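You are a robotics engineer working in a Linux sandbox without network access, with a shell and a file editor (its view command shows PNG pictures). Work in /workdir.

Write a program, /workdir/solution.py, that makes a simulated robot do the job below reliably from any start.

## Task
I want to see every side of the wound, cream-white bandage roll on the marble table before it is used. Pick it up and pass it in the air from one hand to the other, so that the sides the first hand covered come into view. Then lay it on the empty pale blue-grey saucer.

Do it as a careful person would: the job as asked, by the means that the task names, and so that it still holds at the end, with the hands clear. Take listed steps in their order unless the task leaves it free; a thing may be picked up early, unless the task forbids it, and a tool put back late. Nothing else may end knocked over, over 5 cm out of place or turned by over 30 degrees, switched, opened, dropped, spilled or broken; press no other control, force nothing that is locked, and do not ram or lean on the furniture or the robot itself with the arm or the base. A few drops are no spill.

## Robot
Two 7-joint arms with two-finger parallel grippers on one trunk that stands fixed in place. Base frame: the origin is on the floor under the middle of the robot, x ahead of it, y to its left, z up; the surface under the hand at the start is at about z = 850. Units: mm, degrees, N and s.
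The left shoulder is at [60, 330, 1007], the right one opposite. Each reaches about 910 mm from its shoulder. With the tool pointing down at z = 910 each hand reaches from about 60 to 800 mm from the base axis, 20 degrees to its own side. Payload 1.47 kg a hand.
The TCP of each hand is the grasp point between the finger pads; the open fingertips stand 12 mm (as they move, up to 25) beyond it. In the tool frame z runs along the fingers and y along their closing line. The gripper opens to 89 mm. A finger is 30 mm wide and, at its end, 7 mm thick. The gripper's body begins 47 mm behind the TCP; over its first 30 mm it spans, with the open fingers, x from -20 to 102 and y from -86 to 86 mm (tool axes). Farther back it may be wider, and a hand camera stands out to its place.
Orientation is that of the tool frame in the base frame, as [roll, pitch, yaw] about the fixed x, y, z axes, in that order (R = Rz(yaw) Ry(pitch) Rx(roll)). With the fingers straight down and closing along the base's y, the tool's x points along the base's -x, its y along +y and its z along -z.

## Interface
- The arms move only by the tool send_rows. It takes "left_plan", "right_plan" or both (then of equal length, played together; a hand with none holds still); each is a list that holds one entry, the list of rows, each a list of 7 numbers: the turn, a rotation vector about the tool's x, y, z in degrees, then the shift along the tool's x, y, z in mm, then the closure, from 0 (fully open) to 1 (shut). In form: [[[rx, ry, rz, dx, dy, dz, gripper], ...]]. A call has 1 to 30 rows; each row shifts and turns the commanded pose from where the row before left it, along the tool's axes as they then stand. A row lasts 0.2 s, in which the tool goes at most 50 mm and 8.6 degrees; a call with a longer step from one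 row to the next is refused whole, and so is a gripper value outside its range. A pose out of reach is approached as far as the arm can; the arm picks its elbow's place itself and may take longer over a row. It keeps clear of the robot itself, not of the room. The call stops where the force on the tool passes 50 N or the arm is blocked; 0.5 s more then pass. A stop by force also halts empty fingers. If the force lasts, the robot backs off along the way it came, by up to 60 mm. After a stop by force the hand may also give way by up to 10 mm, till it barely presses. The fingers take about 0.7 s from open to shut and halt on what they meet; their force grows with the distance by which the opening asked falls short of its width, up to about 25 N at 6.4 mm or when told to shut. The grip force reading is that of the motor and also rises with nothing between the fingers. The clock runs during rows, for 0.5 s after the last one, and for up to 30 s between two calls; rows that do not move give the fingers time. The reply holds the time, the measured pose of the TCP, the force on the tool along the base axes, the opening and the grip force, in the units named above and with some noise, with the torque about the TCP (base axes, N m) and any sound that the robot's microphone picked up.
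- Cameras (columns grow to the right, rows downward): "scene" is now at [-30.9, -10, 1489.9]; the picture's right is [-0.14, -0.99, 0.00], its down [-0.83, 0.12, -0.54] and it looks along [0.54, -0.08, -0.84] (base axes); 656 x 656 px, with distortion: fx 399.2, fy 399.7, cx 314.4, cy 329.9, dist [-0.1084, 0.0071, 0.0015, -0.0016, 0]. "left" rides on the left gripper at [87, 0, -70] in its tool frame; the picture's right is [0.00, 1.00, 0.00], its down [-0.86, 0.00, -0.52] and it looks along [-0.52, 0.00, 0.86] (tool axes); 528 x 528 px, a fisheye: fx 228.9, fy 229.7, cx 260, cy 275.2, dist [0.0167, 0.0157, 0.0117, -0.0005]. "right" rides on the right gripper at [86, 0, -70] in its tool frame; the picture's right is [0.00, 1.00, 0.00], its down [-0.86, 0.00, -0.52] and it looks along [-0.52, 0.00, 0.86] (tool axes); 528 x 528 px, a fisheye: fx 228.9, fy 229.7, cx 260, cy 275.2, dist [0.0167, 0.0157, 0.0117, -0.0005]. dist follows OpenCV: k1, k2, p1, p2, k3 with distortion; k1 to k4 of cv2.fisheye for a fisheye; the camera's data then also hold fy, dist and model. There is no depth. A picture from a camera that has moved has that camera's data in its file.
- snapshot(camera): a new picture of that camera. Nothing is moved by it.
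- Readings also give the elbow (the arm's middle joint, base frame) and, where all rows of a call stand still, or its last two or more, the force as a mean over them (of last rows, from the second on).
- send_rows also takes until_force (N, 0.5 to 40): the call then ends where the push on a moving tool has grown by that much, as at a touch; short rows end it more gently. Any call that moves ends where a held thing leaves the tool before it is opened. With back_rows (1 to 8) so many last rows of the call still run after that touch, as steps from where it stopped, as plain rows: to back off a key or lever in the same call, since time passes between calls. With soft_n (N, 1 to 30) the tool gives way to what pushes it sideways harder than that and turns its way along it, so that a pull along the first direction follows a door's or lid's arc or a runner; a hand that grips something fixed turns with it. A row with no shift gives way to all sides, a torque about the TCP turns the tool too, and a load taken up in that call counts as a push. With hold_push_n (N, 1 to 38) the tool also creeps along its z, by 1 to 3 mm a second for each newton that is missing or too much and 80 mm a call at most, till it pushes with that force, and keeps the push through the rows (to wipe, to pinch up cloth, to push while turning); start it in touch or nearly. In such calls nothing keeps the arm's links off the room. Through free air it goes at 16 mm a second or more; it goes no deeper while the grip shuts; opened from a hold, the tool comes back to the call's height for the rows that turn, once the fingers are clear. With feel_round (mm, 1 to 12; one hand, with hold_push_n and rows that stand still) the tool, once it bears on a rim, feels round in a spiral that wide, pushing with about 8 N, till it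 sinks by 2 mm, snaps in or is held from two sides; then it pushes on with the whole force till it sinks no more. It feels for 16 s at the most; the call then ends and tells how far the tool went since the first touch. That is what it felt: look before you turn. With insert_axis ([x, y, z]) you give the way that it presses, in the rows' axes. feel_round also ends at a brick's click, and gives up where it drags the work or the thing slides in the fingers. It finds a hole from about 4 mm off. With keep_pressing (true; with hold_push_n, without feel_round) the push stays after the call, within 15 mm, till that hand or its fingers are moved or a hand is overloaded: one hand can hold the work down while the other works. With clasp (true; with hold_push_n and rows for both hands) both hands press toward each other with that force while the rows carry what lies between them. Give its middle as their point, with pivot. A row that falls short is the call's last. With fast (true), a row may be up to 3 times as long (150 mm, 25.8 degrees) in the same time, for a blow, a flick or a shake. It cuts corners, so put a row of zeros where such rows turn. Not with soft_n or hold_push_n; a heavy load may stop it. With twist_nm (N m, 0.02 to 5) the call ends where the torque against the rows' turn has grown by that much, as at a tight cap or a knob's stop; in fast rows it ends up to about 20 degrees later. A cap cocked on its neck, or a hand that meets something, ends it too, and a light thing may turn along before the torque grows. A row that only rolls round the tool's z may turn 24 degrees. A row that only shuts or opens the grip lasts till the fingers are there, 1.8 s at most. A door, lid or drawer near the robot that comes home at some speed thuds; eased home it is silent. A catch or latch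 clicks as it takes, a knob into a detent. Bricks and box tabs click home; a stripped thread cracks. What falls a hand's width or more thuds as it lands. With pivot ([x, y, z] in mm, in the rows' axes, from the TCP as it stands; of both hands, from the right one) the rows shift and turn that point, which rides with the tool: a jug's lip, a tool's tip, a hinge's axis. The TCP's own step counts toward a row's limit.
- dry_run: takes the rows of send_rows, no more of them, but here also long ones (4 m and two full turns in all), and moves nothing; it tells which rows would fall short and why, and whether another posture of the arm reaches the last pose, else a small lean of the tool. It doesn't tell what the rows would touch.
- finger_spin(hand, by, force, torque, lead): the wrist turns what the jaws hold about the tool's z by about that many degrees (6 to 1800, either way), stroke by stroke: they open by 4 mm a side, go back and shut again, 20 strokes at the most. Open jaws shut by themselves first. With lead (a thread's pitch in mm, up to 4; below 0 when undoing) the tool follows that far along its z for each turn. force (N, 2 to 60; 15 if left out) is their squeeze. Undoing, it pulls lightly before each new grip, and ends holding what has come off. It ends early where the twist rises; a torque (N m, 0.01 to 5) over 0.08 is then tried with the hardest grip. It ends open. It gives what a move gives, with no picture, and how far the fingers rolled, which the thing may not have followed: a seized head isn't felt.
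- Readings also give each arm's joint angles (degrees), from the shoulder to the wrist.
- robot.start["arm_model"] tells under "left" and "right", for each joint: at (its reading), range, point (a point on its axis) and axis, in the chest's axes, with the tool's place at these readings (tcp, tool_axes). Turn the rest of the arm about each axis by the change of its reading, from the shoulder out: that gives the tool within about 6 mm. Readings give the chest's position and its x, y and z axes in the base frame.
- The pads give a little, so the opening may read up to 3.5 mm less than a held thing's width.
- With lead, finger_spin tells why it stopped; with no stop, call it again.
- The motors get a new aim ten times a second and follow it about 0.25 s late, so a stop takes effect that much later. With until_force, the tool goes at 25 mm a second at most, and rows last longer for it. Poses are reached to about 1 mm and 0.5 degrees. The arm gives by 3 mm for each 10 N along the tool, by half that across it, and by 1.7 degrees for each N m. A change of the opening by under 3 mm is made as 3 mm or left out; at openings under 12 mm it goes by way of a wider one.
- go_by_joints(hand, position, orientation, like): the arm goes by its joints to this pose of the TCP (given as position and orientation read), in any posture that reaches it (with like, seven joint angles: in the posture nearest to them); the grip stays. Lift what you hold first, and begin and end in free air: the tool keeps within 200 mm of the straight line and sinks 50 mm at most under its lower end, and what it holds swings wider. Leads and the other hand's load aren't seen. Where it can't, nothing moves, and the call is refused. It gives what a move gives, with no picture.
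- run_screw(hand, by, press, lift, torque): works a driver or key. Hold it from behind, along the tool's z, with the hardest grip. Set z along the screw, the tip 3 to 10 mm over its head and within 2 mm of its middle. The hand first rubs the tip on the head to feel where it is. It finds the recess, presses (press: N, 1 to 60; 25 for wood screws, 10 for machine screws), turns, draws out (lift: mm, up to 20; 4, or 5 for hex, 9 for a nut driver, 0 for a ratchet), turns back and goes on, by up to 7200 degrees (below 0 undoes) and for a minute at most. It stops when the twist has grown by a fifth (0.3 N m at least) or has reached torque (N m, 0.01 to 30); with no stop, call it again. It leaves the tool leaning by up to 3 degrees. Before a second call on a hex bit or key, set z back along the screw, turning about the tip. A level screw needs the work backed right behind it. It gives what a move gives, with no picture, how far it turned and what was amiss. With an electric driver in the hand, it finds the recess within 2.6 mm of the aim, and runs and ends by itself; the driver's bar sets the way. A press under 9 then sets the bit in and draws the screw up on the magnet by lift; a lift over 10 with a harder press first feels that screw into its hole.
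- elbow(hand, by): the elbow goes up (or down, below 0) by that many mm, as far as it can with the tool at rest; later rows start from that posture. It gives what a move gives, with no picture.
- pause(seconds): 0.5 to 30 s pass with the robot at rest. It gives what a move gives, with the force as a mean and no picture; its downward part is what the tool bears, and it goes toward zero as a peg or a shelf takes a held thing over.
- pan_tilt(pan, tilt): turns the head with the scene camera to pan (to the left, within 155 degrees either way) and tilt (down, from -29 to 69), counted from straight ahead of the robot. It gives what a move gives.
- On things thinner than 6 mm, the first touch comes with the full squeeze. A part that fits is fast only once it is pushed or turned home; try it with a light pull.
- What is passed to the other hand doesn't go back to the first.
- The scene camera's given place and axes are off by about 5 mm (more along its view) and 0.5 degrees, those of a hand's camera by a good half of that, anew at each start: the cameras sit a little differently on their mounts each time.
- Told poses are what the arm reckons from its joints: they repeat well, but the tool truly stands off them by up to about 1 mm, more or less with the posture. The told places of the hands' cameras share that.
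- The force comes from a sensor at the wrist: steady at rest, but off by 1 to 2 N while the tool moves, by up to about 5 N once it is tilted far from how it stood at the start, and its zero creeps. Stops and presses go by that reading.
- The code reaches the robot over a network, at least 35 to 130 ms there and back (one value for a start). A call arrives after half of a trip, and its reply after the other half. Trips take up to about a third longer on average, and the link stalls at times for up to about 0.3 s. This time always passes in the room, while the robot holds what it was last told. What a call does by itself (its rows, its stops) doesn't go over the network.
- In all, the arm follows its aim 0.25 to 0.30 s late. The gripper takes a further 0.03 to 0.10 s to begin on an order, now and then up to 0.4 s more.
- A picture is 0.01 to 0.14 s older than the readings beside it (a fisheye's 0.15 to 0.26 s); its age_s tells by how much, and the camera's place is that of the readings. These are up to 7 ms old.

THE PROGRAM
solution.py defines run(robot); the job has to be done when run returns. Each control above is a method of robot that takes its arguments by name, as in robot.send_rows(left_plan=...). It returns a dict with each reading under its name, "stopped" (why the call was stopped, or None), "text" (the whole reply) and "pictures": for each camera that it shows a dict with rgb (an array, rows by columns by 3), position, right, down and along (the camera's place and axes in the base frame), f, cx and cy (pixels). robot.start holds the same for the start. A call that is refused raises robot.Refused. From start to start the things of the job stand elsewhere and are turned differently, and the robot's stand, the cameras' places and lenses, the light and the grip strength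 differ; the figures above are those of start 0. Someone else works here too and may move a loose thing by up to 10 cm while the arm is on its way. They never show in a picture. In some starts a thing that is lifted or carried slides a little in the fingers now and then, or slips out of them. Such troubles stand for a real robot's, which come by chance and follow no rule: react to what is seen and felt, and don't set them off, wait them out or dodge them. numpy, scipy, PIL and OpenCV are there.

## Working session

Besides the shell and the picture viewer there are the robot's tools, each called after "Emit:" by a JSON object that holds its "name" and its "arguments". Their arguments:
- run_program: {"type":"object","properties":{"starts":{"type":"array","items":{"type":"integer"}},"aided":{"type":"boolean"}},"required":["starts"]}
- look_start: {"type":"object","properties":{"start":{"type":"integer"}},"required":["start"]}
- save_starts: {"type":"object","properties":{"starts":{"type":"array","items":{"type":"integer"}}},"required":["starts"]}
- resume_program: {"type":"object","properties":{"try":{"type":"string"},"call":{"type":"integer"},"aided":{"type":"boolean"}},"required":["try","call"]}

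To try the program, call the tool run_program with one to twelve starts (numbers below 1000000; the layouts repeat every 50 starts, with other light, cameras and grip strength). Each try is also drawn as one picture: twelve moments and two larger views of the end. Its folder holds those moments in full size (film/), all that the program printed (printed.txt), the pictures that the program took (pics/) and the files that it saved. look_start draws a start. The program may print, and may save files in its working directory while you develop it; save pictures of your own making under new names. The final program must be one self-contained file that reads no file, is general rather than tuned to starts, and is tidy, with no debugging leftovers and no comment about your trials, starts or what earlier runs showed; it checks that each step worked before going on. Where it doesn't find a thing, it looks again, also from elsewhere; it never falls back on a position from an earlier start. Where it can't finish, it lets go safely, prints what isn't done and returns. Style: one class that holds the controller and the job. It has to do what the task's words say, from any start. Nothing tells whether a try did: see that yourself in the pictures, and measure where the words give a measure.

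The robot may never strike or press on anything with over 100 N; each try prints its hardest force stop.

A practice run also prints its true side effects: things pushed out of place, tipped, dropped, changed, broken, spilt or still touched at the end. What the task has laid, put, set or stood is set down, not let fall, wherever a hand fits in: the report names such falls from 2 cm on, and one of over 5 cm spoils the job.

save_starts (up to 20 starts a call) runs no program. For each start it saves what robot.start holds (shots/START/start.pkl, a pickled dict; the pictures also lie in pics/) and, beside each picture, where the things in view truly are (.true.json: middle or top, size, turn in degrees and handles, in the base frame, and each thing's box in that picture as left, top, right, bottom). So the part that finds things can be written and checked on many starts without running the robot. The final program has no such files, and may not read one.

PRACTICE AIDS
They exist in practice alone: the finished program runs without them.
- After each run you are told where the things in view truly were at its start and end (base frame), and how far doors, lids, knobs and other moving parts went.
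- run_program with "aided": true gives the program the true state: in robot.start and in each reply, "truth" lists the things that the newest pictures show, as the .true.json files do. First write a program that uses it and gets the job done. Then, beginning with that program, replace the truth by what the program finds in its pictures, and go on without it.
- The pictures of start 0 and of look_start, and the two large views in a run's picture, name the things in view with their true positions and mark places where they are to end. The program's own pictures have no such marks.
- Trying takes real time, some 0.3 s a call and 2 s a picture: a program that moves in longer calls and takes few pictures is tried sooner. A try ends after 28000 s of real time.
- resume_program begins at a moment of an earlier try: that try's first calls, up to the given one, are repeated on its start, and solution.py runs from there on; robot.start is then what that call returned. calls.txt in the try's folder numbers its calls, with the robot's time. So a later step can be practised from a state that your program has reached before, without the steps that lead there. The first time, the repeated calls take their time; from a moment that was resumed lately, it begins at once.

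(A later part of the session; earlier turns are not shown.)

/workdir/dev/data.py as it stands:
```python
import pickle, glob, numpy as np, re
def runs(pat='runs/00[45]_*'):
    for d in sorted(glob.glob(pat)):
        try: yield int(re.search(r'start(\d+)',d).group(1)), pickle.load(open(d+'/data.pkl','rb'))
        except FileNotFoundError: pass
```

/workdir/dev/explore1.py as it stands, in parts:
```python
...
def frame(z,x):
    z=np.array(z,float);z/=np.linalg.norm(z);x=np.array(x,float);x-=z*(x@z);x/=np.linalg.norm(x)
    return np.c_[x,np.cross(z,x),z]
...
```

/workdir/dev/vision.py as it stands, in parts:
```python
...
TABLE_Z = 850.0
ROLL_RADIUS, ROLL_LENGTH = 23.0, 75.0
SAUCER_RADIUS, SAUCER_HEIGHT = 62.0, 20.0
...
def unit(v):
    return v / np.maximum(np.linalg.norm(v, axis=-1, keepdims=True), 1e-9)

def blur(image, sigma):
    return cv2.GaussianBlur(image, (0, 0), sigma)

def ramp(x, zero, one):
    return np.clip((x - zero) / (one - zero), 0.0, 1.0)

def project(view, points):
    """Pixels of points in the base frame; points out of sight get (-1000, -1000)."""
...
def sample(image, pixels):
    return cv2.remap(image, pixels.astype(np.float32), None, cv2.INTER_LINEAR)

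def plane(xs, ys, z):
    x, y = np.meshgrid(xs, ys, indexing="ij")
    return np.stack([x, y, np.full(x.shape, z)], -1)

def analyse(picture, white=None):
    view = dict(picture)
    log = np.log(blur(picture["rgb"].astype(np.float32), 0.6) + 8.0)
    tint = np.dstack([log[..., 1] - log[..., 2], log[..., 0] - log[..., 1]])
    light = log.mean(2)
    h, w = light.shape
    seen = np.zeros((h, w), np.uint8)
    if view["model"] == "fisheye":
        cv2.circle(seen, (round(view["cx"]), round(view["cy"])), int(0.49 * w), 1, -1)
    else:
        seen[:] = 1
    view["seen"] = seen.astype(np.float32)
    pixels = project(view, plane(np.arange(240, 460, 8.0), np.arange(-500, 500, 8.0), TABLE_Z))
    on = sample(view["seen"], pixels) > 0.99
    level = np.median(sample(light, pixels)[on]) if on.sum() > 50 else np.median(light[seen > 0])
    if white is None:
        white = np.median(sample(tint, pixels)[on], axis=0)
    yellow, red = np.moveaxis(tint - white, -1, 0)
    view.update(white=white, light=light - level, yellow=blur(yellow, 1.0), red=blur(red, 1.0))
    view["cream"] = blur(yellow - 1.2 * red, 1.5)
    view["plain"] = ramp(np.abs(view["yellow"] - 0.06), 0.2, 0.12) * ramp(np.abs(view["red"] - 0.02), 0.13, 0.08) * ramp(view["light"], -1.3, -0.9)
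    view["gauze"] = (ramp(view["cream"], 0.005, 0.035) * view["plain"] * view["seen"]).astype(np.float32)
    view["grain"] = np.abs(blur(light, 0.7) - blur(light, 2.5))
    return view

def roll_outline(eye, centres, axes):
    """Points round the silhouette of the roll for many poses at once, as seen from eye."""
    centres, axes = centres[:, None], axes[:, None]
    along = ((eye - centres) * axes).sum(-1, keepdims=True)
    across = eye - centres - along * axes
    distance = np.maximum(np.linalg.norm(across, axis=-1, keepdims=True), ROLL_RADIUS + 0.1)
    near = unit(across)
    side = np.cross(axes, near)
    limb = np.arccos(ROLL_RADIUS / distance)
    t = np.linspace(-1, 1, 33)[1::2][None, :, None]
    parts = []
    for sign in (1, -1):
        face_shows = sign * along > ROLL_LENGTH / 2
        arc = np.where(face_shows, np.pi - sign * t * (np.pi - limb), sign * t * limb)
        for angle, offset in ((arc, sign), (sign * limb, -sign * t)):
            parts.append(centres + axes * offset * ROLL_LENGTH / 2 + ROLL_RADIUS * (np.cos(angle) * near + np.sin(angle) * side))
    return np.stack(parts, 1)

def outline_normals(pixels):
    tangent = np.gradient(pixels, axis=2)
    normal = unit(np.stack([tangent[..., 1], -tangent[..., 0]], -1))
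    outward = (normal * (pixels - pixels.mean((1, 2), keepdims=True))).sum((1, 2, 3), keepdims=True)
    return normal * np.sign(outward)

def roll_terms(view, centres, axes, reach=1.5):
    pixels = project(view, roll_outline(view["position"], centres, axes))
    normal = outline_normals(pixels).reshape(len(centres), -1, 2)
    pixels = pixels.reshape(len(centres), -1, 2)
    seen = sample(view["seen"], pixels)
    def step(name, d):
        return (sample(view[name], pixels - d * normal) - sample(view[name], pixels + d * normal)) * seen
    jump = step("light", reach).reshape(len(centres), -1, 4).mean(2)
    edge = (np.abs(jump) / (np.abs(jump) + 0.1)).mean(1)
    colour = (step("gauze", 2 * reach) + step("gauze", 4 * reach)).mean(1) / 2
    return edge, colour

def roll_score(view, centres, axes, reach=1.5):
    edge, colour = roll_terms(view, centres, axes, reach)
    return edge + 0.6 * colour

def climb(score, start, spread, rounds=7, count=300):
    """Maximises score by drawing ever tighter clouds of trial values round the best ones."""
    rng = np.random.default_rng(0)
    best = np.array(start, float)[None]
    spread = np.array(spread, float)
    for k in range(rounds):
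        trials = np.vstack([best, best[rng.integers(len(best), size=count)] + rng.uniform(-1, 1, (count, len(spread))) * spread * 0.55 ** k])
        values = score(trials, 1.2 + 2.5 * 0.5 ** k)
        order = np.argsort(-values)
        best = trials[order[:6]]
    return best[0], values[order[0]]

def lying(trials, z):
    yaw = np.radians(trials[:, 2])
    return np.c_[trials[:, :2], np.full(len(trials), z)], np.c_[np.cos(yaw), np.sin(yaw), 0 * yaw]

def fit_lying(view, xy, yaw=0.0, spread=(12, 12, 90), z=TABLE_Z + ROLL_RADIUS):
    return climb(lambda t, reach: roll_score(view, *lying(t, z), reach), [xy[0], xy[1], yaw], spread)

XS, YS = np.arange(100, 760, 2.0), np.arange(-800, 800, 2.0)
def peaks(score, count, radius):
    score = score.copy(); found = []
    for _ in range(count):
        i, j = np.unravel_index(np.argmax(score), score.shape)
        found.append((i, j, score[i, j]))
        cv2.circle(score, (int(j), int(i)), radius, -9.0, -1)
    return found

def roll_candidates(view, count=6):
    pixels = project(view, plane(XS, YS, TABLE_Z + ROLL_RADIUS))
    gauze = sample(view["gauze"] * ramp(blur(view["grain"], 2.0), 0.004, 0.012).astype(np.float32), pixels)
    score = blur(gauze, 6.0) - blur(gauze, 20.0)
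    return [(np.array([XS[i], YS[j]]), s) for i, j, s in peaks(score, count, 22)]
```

```bash
cd /workdir; python3 - <<'E'
s=open('dev/vision.py').read()
s=s.replace('''    return edge, colour

def roll_score(view, centres, axes, reach=1.5):
    edge, colour = roll_terms(view, centres, axes, reach)
    return edge + 0.6 * colour
''','''    middle = pixels.mean(1, keepdims=True)
    inner = np.concatenate([middle + k * (pixels[:, i::3] - middle) for i, k in enumerate((0.35, 0.6, 0.8))], 1)
    return edge, colour, sample(view["gauze"], inner).mean(1), np.median(sample(view["grain"], inner), axis=1)

def roll_score(view, centres, axes, reach=1.5):
    edge, colour, inside, grain = roll_terms(view, centres, axes, reach)
    return edge + 0.6 * colour + 0.6 * inside
''')
s=s.replace('''    return view

def roll_outline''','''    view["blue"] = (ramp(-view["yellow"], 0.06, 0.16) * ramp(-view["red"], 0.03, 0.1) * ramp(view["light"], -1.6, -1.2) * view["seen"]).astype(np.float32)
    view["pale"] = (view["plain"] * ramp(view["light"], -0.5, -0.1) * view["seen"]).astype(np.float32)
    return view

def roll_outline''')
s+='''
def finger_score(view, position, frame, opening, shifts, reach):
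    corners = np.array([[[-14.6, 0.4, -20], [-14.6, 0.4, 9]], [[-11.6, 0.4, 12], [11.6, 0.4, 12]],
                        [[14.6, 1.9, 12], [14.6, 6.2, 12]], [[14.6, 7.7, 9], [14.6, 9.1, -20]]])
    finger = np.linspace(corners[:, 0], corners[:, 1], 8, axis=1) + [0, opening / 2, 0]
    points = np.stack([finger, finger * [1, -1, 1]]) - shifts[:, None, None, None]
    pixels = project(view, position + points @ frame.T).reshape(-1, 4, 8, 2)
    normal = outline_normals(pixels).reshape(len(shifts), -1, 2)
    pixels = pixels.reshape(len(shifts), -1, 2)
    jump = sample(view["light"], pixels + reach * normal) - sample(view["light"], pixels - reach * normal)
    return (jump / (np.abs(jump) + 0.3)).mean(1)

def held(trials, position, frame, grip):
    pitch = np.radians(trials[:, 2])
    axes = np.c_[np.cos(pitch), 0 * pitch, np.sin(pitch)] if grip == "side" else np.tile([0.0, 1.0, 0.0], (len(trials), 1))
    return position + np.c_[trials[:, 0], 0 * pitch, trials[:, 1]] @ frame.T, axes @ frame.T

def saucer_terms(view, centres, reach=1.5):
    angle = np.radians(np.arange(0, 360, 5.0))
    ring = np.c_[np.cos(angle), np.sin(angle), 0 * angle]
    def circle(radius, height):
        return project(view, np.c_[centres, np.full(len(centres), TABLE_Z + height)][:, None] + radius * ring)
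    rim = circle(SAUCER_RADIUS, SAUCER_HEIGHT)
    normal = unit(circle(SAUCER_RADIUS + 2, SAUCER_HEIGHT) - rim)
    jump = np.abs(sample(view["light"], rim - reach * normal) - sample(view["light"], rim + reach * normal))
    edge = (sample(view["seen"], rim) * jump / (jump + 0.15)).mean(1)
    well = np.concatenate([circle(r, 0.3 * r) for r in (40, 47, 54)], 1)
    def sectors(name, pixels):
        return np.minimum(sample(view[name], pixels).reshape(len(centres), -1, 12, 6).mean((1, 3)) / 0.15, 1.0)
    pattern = (sectors("blue", well) * sectors("pale", well)).mean(1)
    spill = sectors("blue", np.concatenate([circle(r, SAUCER_HEIGHT) for r in (67, 72)], 1)).mean(1)
    return edge, pattern, spill

def fit_saucer(view, xy, spread=15):
    def score(t, reach):
        edge, pattern, spill = saucer_terms(view, t, reach)
        return edge + pattern - spill
    return climb(score, xy, (spread, spread), count=120)

def saucer_candidates(view, count=3):
    pixels = project(view, plane(XS, YS, TABLE_Z + 0.7 * SAUCER_HEIGHT))
    blue, pale = (blur(sample(view[name], pixels), 4.0) for name in ("blue", "pale"))
    score = blur(np.minimum(np.minimum(blue, pale), 0.2), 16.0)
    return [(np.array([XS[i], YS[j]]), s) for i, j, s in peaks(score, count, 40)]
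'''
open('dev/vision.py','w').write(s)
E
cat >> dev/data.py <<'E'
def views(D,V):
    white={}; mount={}
    for v in D:
        c=v['cam']; v=V.analyse(v,white.get(c)); white[c]=v['white']
        if c!='scene':
            p,R=v['pose']
            if c not in mount: mount[c]=V.climb(lambda t,r:V.finger_score(v,p,R,v['width'],t,r),[0,0,0],[9,9,9],rounds=8)[0]
            v['position']=v['position']+R@mount[c]
        yield v
E
cat > dev/t4.py <<'E'
import sys; sys.path.insert(0,'dev')
from data import *; from vision import *; import vision
from collections import defaultdict
np.set_printoptions(precision=2,suppress=True,linewidth=200)
S=defaultdict(list)
for s,D in runs():
    for v in views(D,vision):
        tag=v['tag']; key=tag+' '+v['cam']
        if tag in('home','over','low','laid','end'):
            c=np.array(v['known']['salad saucer']['centre'])
            vis='salad saucer' in v['truth']
            res=[fit_saucer(v,xy) for xy,_ in saucer_candidates(v)]
            good=[r for r in res if np.linalg.norm(r[0]-c[:2])<25]; bad=[r[1] for r in res if np.linalg.norm(r[0]-c[:2])>=25]
            if good and v['cam']!='left':
                p,sc=max(good,key=lambda r:r[1]); S['saucer '+key].append([*(p-c[:2]),sc,max(bad)]+[x[0] for x in saucer_terms(v,p[None])])
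            elif vis and v['cam']!='left': print('missed',s,key)
        if tag in('gripped','meet','meet2','received','over','low'):
            p,R=v['pose']; c=R.T@(np.array(v['truth']['bandage roll']['centre'])-p); k=v['kind']
            t,sc=climb(lambda t,r:roll_score(v,*held(t,p,R,k),r),[0,8,0],[20,18,25*(k=='side')],count=400)
            e=[t[0]-c[0],t[1]-c[2],t[2]-v['pitch']]
            S['held '+k+' '+tag].append(e+[sc])
            if max(abs(e[0]),abs(e[1]))>3.5 or abs(e[2])>6: print(s,tag,k,np.array(e),sc)
        if tag in('laid','end'):
            t=v['known']['bandage roll']; c=np.array(t['centre'])
            p,sc=fit_lying(v,v['known']['salad saucer']['centre'],spread=(25,25,90),z=884)
            S['roll '+key].append([*(p[:2]-c[:2]),(p[2]-t['yaw']+90)%180-90,sc]+[x[0] for x in roll_terms(v,*lying(p[None],884))])
        if tag in('over','home') and v['cam']!='left':
            p,sc=fit_lying(v,v['known']['salad saucer']['centre'],spread=(25,25,90),z=884)
            S['empty '+key].append([sc]+[x[0] for x in roll_terms(v,*lying(p[None],884))])
        if tag in('home','above','pre') and v['cam']!='right':
            c=np.array(v['known']['bandage roll']['centre'])
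            for xy,_ in roll_candidates(v,5):
                p,sc=fit_lying(v,xy); d=np.linalg.norm(p[:2]-c[:2])
                if d<15 or d>50: S[('true ' if d<15 else 'false ')+key].append([sc]+[x[0] for x in roll_terms(v,*lying(p[None],873))[:3]]+[100*roll_terms(v,*lying(p[None],873))[3][0]])
for k in sorted(S):
    a=np.array(S[k]); print(k,len(a),'min',a.min(0),'med',np.median(a,0),'max',a.max(0))
E
time python3 dev/t4.py
```

```text
1 gripped side [-3.46  3.51  0.08] 1.5181655
11 gripped side [ -6.8    6.11 -35.74] 1.6146429
11 meet side [-23.73  11.19 -34.12] 1.5331106
11 meet2 side [ -9.54   2.53 -34.63] 1.5100234
missed 13 over right
missed 13 low right
13 low side [ 27.07   4.23 -44.58] 1.0927815
missed 13 laid right
missed 13 end scene
2 received side [-28.75  -0.15 -23.77] 1.7863135
2 over side [ -2.96  19.79 -35.66] 1.6580151
2 low side [ -4.26  23.34 -37.41] 1.6851184
4 received side [-16.84  -5.6  -24.45] 1.2930088
4 low side [ 10.7   25.93 -44.51] 1.2164482
missed 4 laid right
missed 4 end scene
7 gripped side [-18.86  -5.28 -25.95] 1.7562225
7 meet side [ -9.32   4.27 -32.44] 1.699367
7 meet2 side [ -6.25  15.41 -23.82] 1.4563986
missed 7 low right
missed 7 laid right
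50 meet ends [-2.45  4.19  0.  ] 1.7332371
50 meet2 ends [-3.11  4.28  0.  ] 1.7100765
50 received side [-14.02  -6.47 -22.04] 1.8249902
50 low side [-2.5   5.36 -1.71] 1.480098
53 gripped side [ -0.02  16.06 -25.63] 1.6649628
53 meet side [-3.69  5.86 -0.51] 1.360434
53 meet2 side [-3.36  4.79  2.74] 1.3613439
missed 55 over right
55 over side [-12.26  -7.93 -26.56] 1.5219805
missed 55 low right
55 low side [-13.41  -7.03 -26.58] 1.4072025
missed 55 laid right
missed 55 end scene
56 received side [-15.94  -5.7  -26.79] 1.7235373
58 received side [-22.92  -2.45 -24.54] 1.7756946
missed 58 low right
missed 58 laid right
missed 58 end scene
59 received side [-19.66  -3.78 -23.39] 1.4011769
missed 60 home right
60 received side [-2.7   4.79  1.57] 1.3450633
missed 60 over right
missed 60 low right
missed 60 laid right
missed 60 end scene
62 gripped side [-3.84  4.11  0.48] 1.5068154
62 meet side [-3.49  5.11 -3.42] 1.3178107
62 meet2 side [-3.94  3.52  2.27] 1.3395543
missed 62 end scene
missed 65 home right
65 received side [-19.4   -4.74 -23.19] 1.8481603
missed 65 over right
65 over side [-11.05  -7.85 -23.13] 1.3942019
missed 65 low right
missed 65 laid right
66 received side [-14.64  -5.95 -25.37] 1.7689716
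missed 66 over right
missed 66 low right
missed 66 laid right
67 gripped ends [-1.96  3.9   0.  ] 1.2401612
67 received side [-17.78  -5.19 -22.77] 1.4114506
69 gripped ends [-3.81  4.55  0.  ] 1.5213593
69 received side [-22.16  -3.12 -27.6 ] 1.8326228
missed 69 low right
empty home right 18 min [ 0.01  0.02 -0.02  0.    0.  ] med [0.61 0.58 0.02 0.04 0.05] max [0.67 0.64 0.16 0.16 0.08]
empty home scene 18 min [ 0.6   0.58 -0.02  0.    0.04] med [0.64 0.63 0.01 0.03 0.07] max [0.73 0.68 0.15 0.16 0.09]
empty over right 18 min [0.53 0.39 0.01 0.01 0.01] med [0.95 0.45 0.26 0.69 0.02] max [1.22 0.57 0.41 1.   0.05]
false above left 53 min [0.46 0.2  0.01 0.06 0.54] med [1.05 0.51 0.38 0.54 2.71] max [ 1.44  0.73  0.64  0.98 15.69]
false home left 63 min [0.53 0.28 0.02 0.06 0.49] med [0.87 0.42 0.29 0.49 1.01] max [ 1.23  0.74  0.64  0.95 15.48]
false home scene 55 min [0.62 0.34 0.07 0.13 0.59] med [1.1  0.5  0.46 0.75 1.43] max [ 1.5   0.67  0.77  0.94 14.2 ]
false pre left 55 min [0.46 0.25 0.02 0.06 0.51] med [0.96 0.49 0.36 0.58 2.53] max [1.48 0.7  0.66 0.91 9.5 ]
held ends gripped 13 min [-3.81  0.89  0.    1.22] med [-1.19  2.96  0.    1.55] max [0.58 4.55 0.   1.69]
held ends low 5 min [-2.38  2.6   0.    1.1 ] med [-1.73  2.78  0.    1.22] max [-1.3   3.17  0.    1.69]
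held ends meet 13 min [-2.88  1.05  0.    1.65] med [-2.1   1.9   0.    1.73] max [-0.43  4.19  0.    1.83]
held ends meet2 13 min [-3.11  0.69  0.    1.63] med [-2.11  1.48  0.    1.71] max [-0.72  4.28  0.    1.86]
held ends over 5 min [-2.38  1.58  0.    1.09] med [-1.04  2.95  0.    1.25] max [-0.58  3.38  0.    1.7 ]
held ends received 5 min [-3.07  1.89  0.    1.59] med [-2.29  2.35  0.    1.74] max [-1.7   3.29  0.    1.82]
held side gripped 5 min [-18.86  -5.28 -35.74   1.51] med [ -3.84   4.11 -25.63   1.61] max [-0.02 16.06  0.48  1.76]
held side low 13 min [-13.41  -7.03 -44.58   1.09] med [-1.73  3.23 -2.67  1.44] max [27.07 25.93 -0.05  1.74]
held side meet 5 min [-23.73   1.73 -34.12   1.32] med [-3.69  5.11 -3.42  1.47] max [-0.75 11.19  0.51  1.7 ]
held side meet2 5 min [ -9.54   1.18 -34.63   1.34] med [-3.94  3.52 -0.47  1.46] max [-0.76 15.41  2.74  1.51]
held side over 13 min [-12.26  -7.93 -35.66   1.13] med [-2.28  2.55 -2.75  1.41] max [-1.36 19.79 -0.06  1.71]
held side received 13 min [-28.75  -6.47 -27.6    1.18] med [-16.84  -3.78 -23.39   1.72] max [-1.22  4.79  1.57  1.85]
roll end scene 18 min [-6.26 -7.01 -4.16  1.34  0.59  0.57  0.72  0.02] med [2.06 3.22 0.55 1.56 0.68 0.72 0.88 0.02] max [10.68  5.89 14.01  1.78  0.73  0.91  0.99  0.03]
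roll laid right 18 min [-0.89 -1.04 -2.89  1.18  0.49  0.44  0.63  0.02] med [-0.36  0.54  0.    1.49  0.62  0.66  0.96  0.02] max [0.55 1.88 1.88 1.71 0.7  0.81 1.   0.02]
saucer end scene 12 min [-10.88 -12.94   0.75   0.43   0.43   0.47   0.  ] med [-0.58  3.53  1.52  0.58  0.68  0.83  0.  ] max [ 7.91 10.3   1.66  0.69  0.75  0.97  0.18]
saucer home right 16 min [ -2.67 -11.54   0.96   0.44   0.27   0.53   0.  ] med [-0.57  0.23  1.72  0.78  0.76  0.98  0.  ] max [0.42 7.68 1.78 1.09 0.79 1.   0.02]
saucer home scene 18 min [-7.27 -8.25  1.01  0.46  0.65  0.38  0.  ] med [0.91 2.57 1.62 0.61 0.73 0.94 0.  ] max [10.37 10.04  1.78  0.72  0.78  1.    0.02]
saucer laid right 10 min [-1.66 -0.04  1.42  0.1   0.67  0.75  0.  ] med [-0.62  0.67  1.55  0.45  0.71  0.84  0.  ] max [0.49 1.63 1.68 0.58 0.74 0.98 0.  ]
saucer low right 10 min [-3.74  0.78  0.99  0.04  0.21  0.65  0.  ] med [0.07 1.16 1.17 0.48 0.5  0.7  0.  ] max [ 2.01 16.74  1.28  0.64  0.66  1.    0.19]
saucer over right 13 min [-2.52 -1.59  1.03  0.1   0.26  0.73  0.  ] med [-0.62  0.83  1.38  0.44  0.6   0.8   0.  ] max [ 1.38 15.63  1.71  0.59  0.77  1.    0.  ]
true above left 34 min [1.1  0.4  0.35 0.76 1.85] med [1.58 0.58 0.8  0.91 2.63] max [1.77 0.76 0.92 1.   3.43]
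true home left 25 min [1.03 0.45 0.3  0.52 2.42] med [1.56 0.62 0.77 0.89 3.14] max [1.89 0.81 0.95 1.   4.36]
true home scene 35 min [1.24 0.49 0.52 0.77 2.59] med [1.68 0.64 0.87 0.96 3.58] max [1.81 0.75 0.97 1.   4.77]
true pre left 27 min [1.01 0.4  0.35 0.75 1.48] med [1.49 0.56 0.7  0.9  1.99] max [1.64 0.68 0.88 0.96 2.55]
real	0m46.067s
user	0m45.420s
sys	0m0.492s
```

```bash
cd /workdir; cat > dev/t5.py <<'E'
import sys; sys.path.insert(0,'dev')
from data import *; from vision import *; import vision
from PIL import Image
R=dict(runs()); cols=[]
for s,tag in((13,'over'),(55,'over'),(2,'low'),(58,'received'),(11,'meet')):
    v=[v for v in views(R[s],vision) if v['tag']==tag][0]
    p,Rm=v['pose']; c=Rm.T@(np.array(v['truth']['bandage roll']['centre'])-p)
    im=(255*(v['rgb']/255.)**.7).astype(np.uint8)
    for q in project(v,roll_outline(v['position'],*held(np.array([[c[0],c[2],v['pitch']]]),p,Rm,v['kind']))).reshape(-1,2): im[int(q[1]+.5),int(q[0]+.5)]=(255,0,0)
    m=(np.dstack([v['pale']*.6,v['gauze'],v['blue']])*255).astype(np.uint8)
    cols.append(np.vstack([cv2.resize(x[165:440,170:350],None,fx=2,fy=2,interpolation=cv2.INTER_NEAREST) for x in(im,m)]))
    print(s,v['white'],c)
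Image.fromarray(np.hstack(cols)).save('dev/a.png')
E
python3 dev/t5.py
```

```text
13 [0.14836913 0.13880222] [ 3.5001692  -0.1137878  11.39981877]
55 [0.14455484 0.15221566] [-7.80050805 -0.01814201 15.70005558]
2 [0.1518928  0.13061538] [-0.67521211  0.53718106  7.09968486]
58 [0.10323611 0.07238158] [ 0.28429115 -0.14231036  7.08300263]
11 [0.16500027 0.13260287] [ 4.38411081 -0.21662627  9.79094712]
```

View /workdir/dev/a.png

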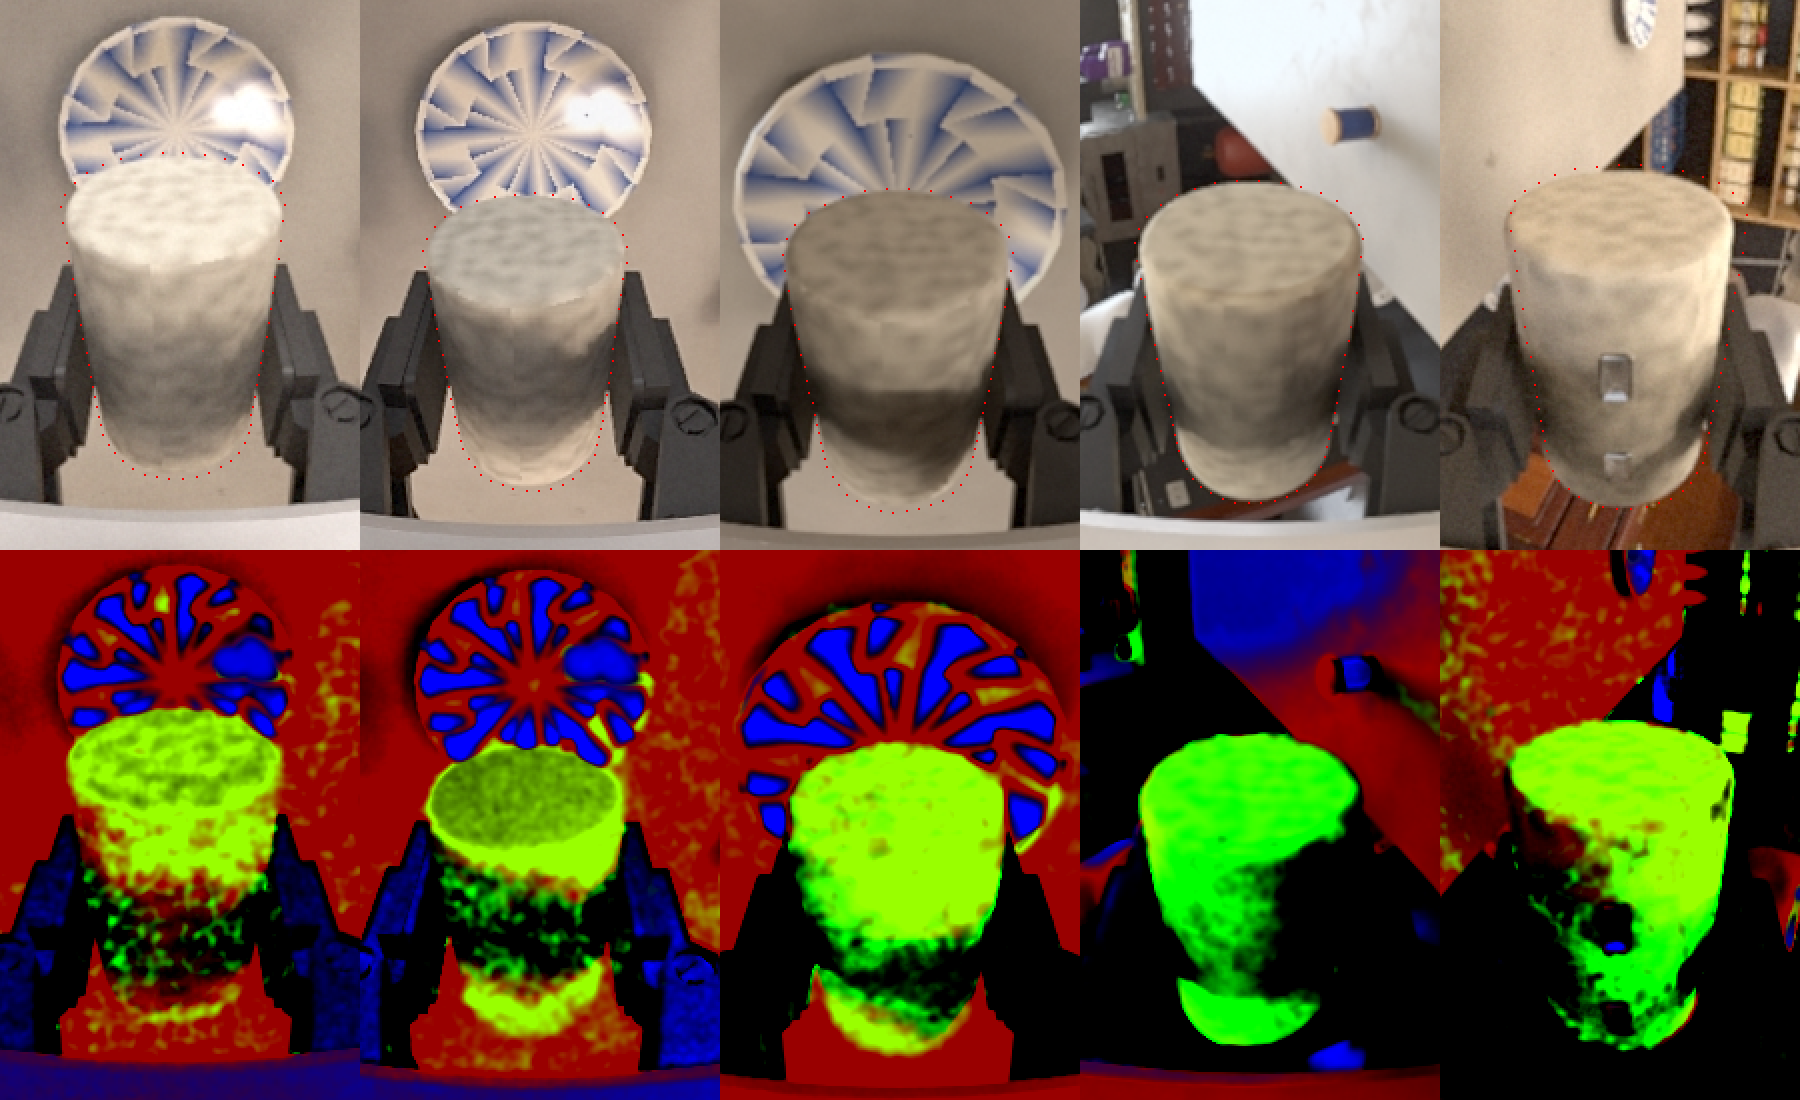

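```bash
cd /workdir; python3 - <<'E'
s=open('dev/vision.py').read()
a=s.index('def analyse'); b=s.index('def roll_outline')
s=s[:a]+'''def analyse(picture, white=None):
    view = dict(picture)
    rgb = blur(picture["rgb"].astype(np.float32), 0.6)
    seen = np.ones(rgb.shape[:2], np.float32)
    if view["model"] == "fisheye":
        seen = cv2.circle(0 * seen, (round(view["cx"]), round(view["cy"])), int(0.49 * len(rgb)), 1.0, -1)
    pixels = project(view, plane(np.arange(240, 460, 8.0), np.arange(-500, 500, 8.0), TABLE_Z))
    table = sample(rgb, pixels)[sample(seen, pixels) > 0.99] + 1.0
    if len(table) < 50:
        table = rgb[seen > 0] + 1.0
    if white is None:
        white = np.median(table / table.mean(1, keepdims=True), axis=0)
    log = np.log(rgb / white + 8.0).astype(np.float32)
    light = log.mean(2) - float(np.log(np.median(table) + 8.0))
    yellow, red = blur(log[..., 1] - log[..., 2], 1.0), blur(log[..., 0] - log[..., 1], 1.0)
    plain = seen * ramp(np.abs(yellow - 0.05), 0.2, 0.12) * ramp(np.abs(red - 0.02), 0.13, 0.08)
    view.update(
        white=white, seen=seen, light=light, plain=plain, yellow=yellow, red=red,
        gauze=plain * ramp(blur(yellow - 1.2 * red, 1.2), 0.005, 0.035) * ramp(light, -1.7, -1.3),
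        grain=np.abs(blur(light, 0.7) - blur(light, 2.5)),
        blue=seen * ramp(-yellow, 0.12, 0.22) * ramp(-red, 0.05, 0.12) * ramp(light, -1.6, -1.2) * ramp(rgb[..., 0], 235, 215),
        pale=plain * ramp(light, -0.7, -0.3))
    return view

'''+s[b:]
a=s.index('def roll_terms'); b=s.index('def climb')
s=s[:a]+'''def roll_terms(view, centres, axes, reach=1.5):
    pixels = project(view, roll_outline(view["position"], centres, axes))
    count = len(centres)
    normal = outline_normals(pixels).reshape(count, -1, 2)
    length = np.minimum(np.linalg.norm(np.gradient(pixels, axis=2), axis=-1), 30.0).reshape(count, -1)
    pixels = pixels.reshape(count, -1, 2)
    weight = sample(view["seen"], pixels) * length / (np.median(length.sum(1)) + 1e-6)
    def step(name, d):
        return sample(view[name], pixels - d * normal) - sample(view[name], pixels + d * normal)
    jump = np.abs(step("light", reach).reshape(count, -1, 2).mean(2).repeat(2, 1))
    edge = (weight * (jump / (jump + 0.1) - 0.25)).sum(1)
    colour = (weight * (step("gauze", 2 * reach) + step("gauze", 4 * reach))).sum(1) / 2
    middle = pixels.mean(1, keepdims=True)
    inner = np.concatenate([middle + k * (pixels[:, i::3] - middle) for i, k in enumerate((0.35, 0.6, 0.8))], 1)
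    return edge, colour, sample(view["gauze"], inner).mean(1), np.median(sample(view["grain"], inner), axis=1)

def roll_score(view, centres, axes, reach=1.5):
    edge, colour, inside, grain = roll_terms(view, centres, axes, reach)
    return edge + 0.6 * colour + 0.3 * inside

'''+s[b:]
s=s.replace("for angle, offset in ((arc, sign), (sign * limb, -sign * t)):","for angle, offset, radius in ((arc, sign, ROLL_RADIUS - BEVEL[0]), (sign * limb, -sign * t, ROLL_RADIUS - BEVEL[1])):")
s=s.replace("offset * ROLL_LENGTH / 2 + ROLL_RADIUS * (","offset * (ROLL_LENGTH / 2 - BEVEL[2]) + radius * (")
s=s.replace("UP = np","BEVEL = [1.0, 0.3, 0.5]\nUP = np")
open('dev/vision.py','w').write(s)
E
cat > dev/t6.py <<'E'
import sys; sys.path.insert(0,'dev')
from data import *; from vision import *; import vision
np.set_printoptions(precision=2,suppress=True,linewidth=200)
V=[v for s,D in runs() for v in views(D,vision) if v['tag'] in('meet','received','over')]
for bev in([0,0,0],[1,.3,.5],[1.5,.3,.5],[1,.6,1],[1.5,.6,1],[.6,.6,1.2]):
    BEVEL[:]=bev; E_={'ends':[],'side':[]}
    for v in V:
        p,R=v['pose']; c=R.T@(np.array(v['truth']['bandage roll']['centre'])-p); k=v['kind']
        t,sc=climb(lambda t,r:roll_score(v,*held(t,p,R,k),r),[c[0],c[2],v['pitch']],[4,4,5*(k=='side')],count=100,rounds=6)
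        E_[k].append([t[0]-c[0],t[1]-c[2],t[2]-v['pitch'],sc])
    print(bev,*[(k,np.median(e,0),np.std(e,0)) for k,e in E_.items()])
E
python3 dev/t6.py | sed 's/array//g'
```

```text
[0, 0, 0] ('ends', ([-1.81,  1.92,  0.  ,  1.21]), ([0.75, 0.62, 0.  , 0.14])) ('side', ([-1.85,  2.1 , -1.06,  1.05]), ([0.78, 1.27, 1.99, 0.1 ]))
[1, 0.3, 0.5] ('ends', ([-0.23,  0.5 ,  0.  ,  1.24]), ([0.74, 0.69, 0.  , 0.14])) ('side', ([-0.07,  0.83,  0.5 ,  1.04]), ([0.82, 1.02, 1.73, 0.1 ]))
[1.5, 0.3, 0.5] ('ends', ([0.11, 0.22, 0.  , 1.24]), ([0.73, 0.72, 0.  , 0.14])) ('side', ([0.41, 0.34, 1.34, 1.02]), ([0.76, 1.05, 1.68, 0.1 ]))
[1, 0.6, 1] ('ends', ([ 0.91, -0.33,  0.  ,  1.23]), ([0.73, 0.71, 0.  , 0.14])) ('side', ([ 0.81,  0.02, -0.43,  1.05]), ([0.7 , 1.1 , 1.78, 0.1 ]))
[1.5, 0.6, 1] ('ends', ([ 1.08, -0.65,  0.  ,  1.24]), ([0.74, 0.71, 0.  , 0.14])) ('side', ([ 1.41, -0.4 ,  0.96,  1.04]), ([0.75, 0.97, 1.78, 0.1 ]))
[0.6, 0.6, 1.2] ('ends', ([ 0.73, -0.3 ,  0.  ,  1.22]), ([0.78, 0.69, 0.  , 0.14])) ('side', ([ 0.6 ,  0.03, -0.44,  1.05]), ([0.81, 1.11, 2.18, 0.1 ]))
```

```bash
cd /workdir; sed -i 's/^BEVEL = .*/BEVEL = [1.0, 0.4, 0.6]/' dev/vision.py; time python3 dev/t4.py
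```

```text
missed 11 end scene
missed 53 end scene
missed 55 end scene
missed 58 laid right
missed 60 home right
missed 62 end scene
missed 65 home right
missed 66 end scene
missed 69 end scene
empty home right 18 min [ 0.    0.   -0.01  0.    0.  ] med [0.35 0.35 0.02 0.03 0.05] max [0.4  0.41 0.14 0.16 0.08]
empty home scene 18 min [ 0.32  0.33 -0.    0.    0.04] med [0.39 0.39 0.01 0.02 0.07] max [0.44 0.43 0.13 0.15 0.1 ]
empty over right 18 min [ 0.28  0.12 -0.01  0.    0.01] med [0.49 0.23 0.21 0.58 0.02] max [0.63 0.37 0.37 1.   0.08]
false above left 54 min [ 0.22 -0.06  0.03  0.06  0.49] med [0.58 0.27 0.34 0.55 2.49] max [ 0.9   0.49  0.6   0.99 15.29]
false home left 63 min [0.19 0.05 0.05 0.12 0.43] med [0.5  0.17 0.3  0.54 1.03] max [ 0.72  0.43  0.66  0.96 14.84]
false home scene 55 min [ 0.28 -0.01  0.09  0.16  0.65] med [0.64 0.21 0.47 0.71 1.46] max [ 0.91  0.45  0.78  0.96 15.47]
false pre left 55 min [ 0.18  0.06 -0.    0.07  0.53] med [0.53 0.25 0.27 0.5  3.08] max [0.84 0.44 0.56 0.83 9.92]
held ends gripped 13 min [-0.78 -0.46  0.    0.9 ] med [1.18 1.01 0.   1.11] max [3.12 1.96 0.   1.22]
held ends low 5 min [-0.02  0.41  0.    0.75] med [0.94 0.72 0.   0.91] max [1.01 1.25 0.   1.27]
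held ends meet 13 min [-0.94 -1.13  0.    1.18] med [-0.03  0.02  0.    1.22] max [2.07 1.   0.   1.3 ]
held ends meet2 13 min [-0.81 -1.33  0.    1.13] med [ 0.27 -0.29  0.    1.22] max [1.85 1.43 0.   1.31]
held ends over 5 min [-0.12  0.5   0.    0.74] med [0.82 0.68 0.   0.91] max [1.36 1.67 0.   1.34]
held ends received 5 min [-0.91 -0.04  0.    1.13] med [-0.12  0.37  0.    1.23] max [0.68 1.11 0.   1.28]
held side gripped 5 min [-0.82 -2.9  -4.33  0.89] med [ 1.04  0.45 -0.8   1.02] max [1.77 1.29 0.76 1.13]
held side low 13 min [-0.18 -0.4  -3.2   0.7 ] med [ 0.29  0.99 -0.25  0.98] max [0.95 1.53 1.4  1.2 ]
held side meet 5 min [-0.88 -1.03 -0.42  0.93] med [-0.64  1.45  0.42  1.05] max [0.27 2.7  2.99 1.13]
held side meet2 5 min [-1.59 -0.75  0.14  0.92] med [-0.88  2.26  2.27  1.05] max [1.8  3.18 4.21 1.17]
held side over 13 min [-0.72 -1.02 -3.83  0.76] med [ 0.19  0.6  -0.02  0.93] max [0.9  1.61 1.47 1.13]
held side received 13 min [-1.36 -1.51 -1.49  0.92] med [0.4  0.15 0.41 1.05] max [1.57 2.46 3.72 1.18]
roll end scene 18 min [-6.88 -8.15 -4.04  0.94  0.36  0.61  0.67  0.02] med [ 1.69  2.43 -0.05  1.12  0.42  0.81  0.9   0.02] max [10.65  6.04  3.27  1.27  0.49  0.95  0.99  0.03]
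roll laid right 18 min [-1.43 -0.62 -1.44  0.92  0.33  0.52  0.65  0.01] med [-0.32  0.62 -0.19  1.11  0.44  0.75  0.97  0.02] max [1.03 2.38 2.05 1.23 0.49 0.88 1.   0.03]
saucer end scene 12 min [-20.59  -9.38   0.39   0.53   0.37   0.11   0.  ] med [-1.49  1.89  1.2   0.62  0.61  0.59  0.  ] max [14.33  7.97  1.57  0.87  0.75  0.83  0.05]
saucer home right 16 min [-2.4  -2.06  0.96  0.31  0.43  0.55  0.  ] med [-0.44  0.34  1.62  1.    0.76  0.88  0.  ] max [0.21 7.76 1.76 1.11 0.79 0.99 0.  ]
saucer home scene 18 min [-7.86 -9.86  0.96  0.56  0.59  0.33  0.  ] med [1.36 1.59 1.43 0.63 0.71 0.76 0.  ] max [12.93 10.2   1.78  0.87  0.78  1.    0.  ]
saucer laid right 17 min [-9.91 -2.7   0.8   0.02  0.32  0.54  0.  ] med [-7.57  1.09  1.02  0.55  0.42  0.67  0.  ] max [9.71 4.86 1.45 0.86 0.72 0.8  0.12]
saucer low right 18 min [-5.83 -0.12  0.94  0.02  0.19  0.59  0.  ] med [-0.24  1.87  1.13  0.5   0.5   0.67  0.  ] max [ 2.47 16.8   1.27  0.78  0.65  0.85  0.  ]
saucer over right 18 min [-8.18 -5.8   0.84  0.03  0.33  0.45  0.  ] med [-1.05  0.43  1.24  0.68  0.59  0.65  0.  ] max [0.45 2.14 1.55 0.91 0.77 0.86 0.  ]
true above left 34 min [0.72 0.24 0.4  0.78 1.86] med [1.14 0.38 0.83 0.92 2.53] max [1.34 0.55 0.95 0.99 3.34]
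true home left 26 min [0.46 0.19 0.3  0.41 2.34] med [1.11 0.42 0.81 0.91 3.15] max [1.39 0.58 0.94 1.   4.82]
true home scene 35 min [0.85 0.28 0.64 0.79 2.68] med [1.2  0.41 0.89 0.97 3.57] max [1.29 0.51 0.98 1.   5.04]
true pre left 28 min [0.6  0.15 0.4  0.79 1.64] med [1.1  0.41 0.8  0.92 2.02] max [1.26 0.5  0.93 0.97 2.43]
real	0m49.235s
user	0m48.160s
sys	0m1.165s
```

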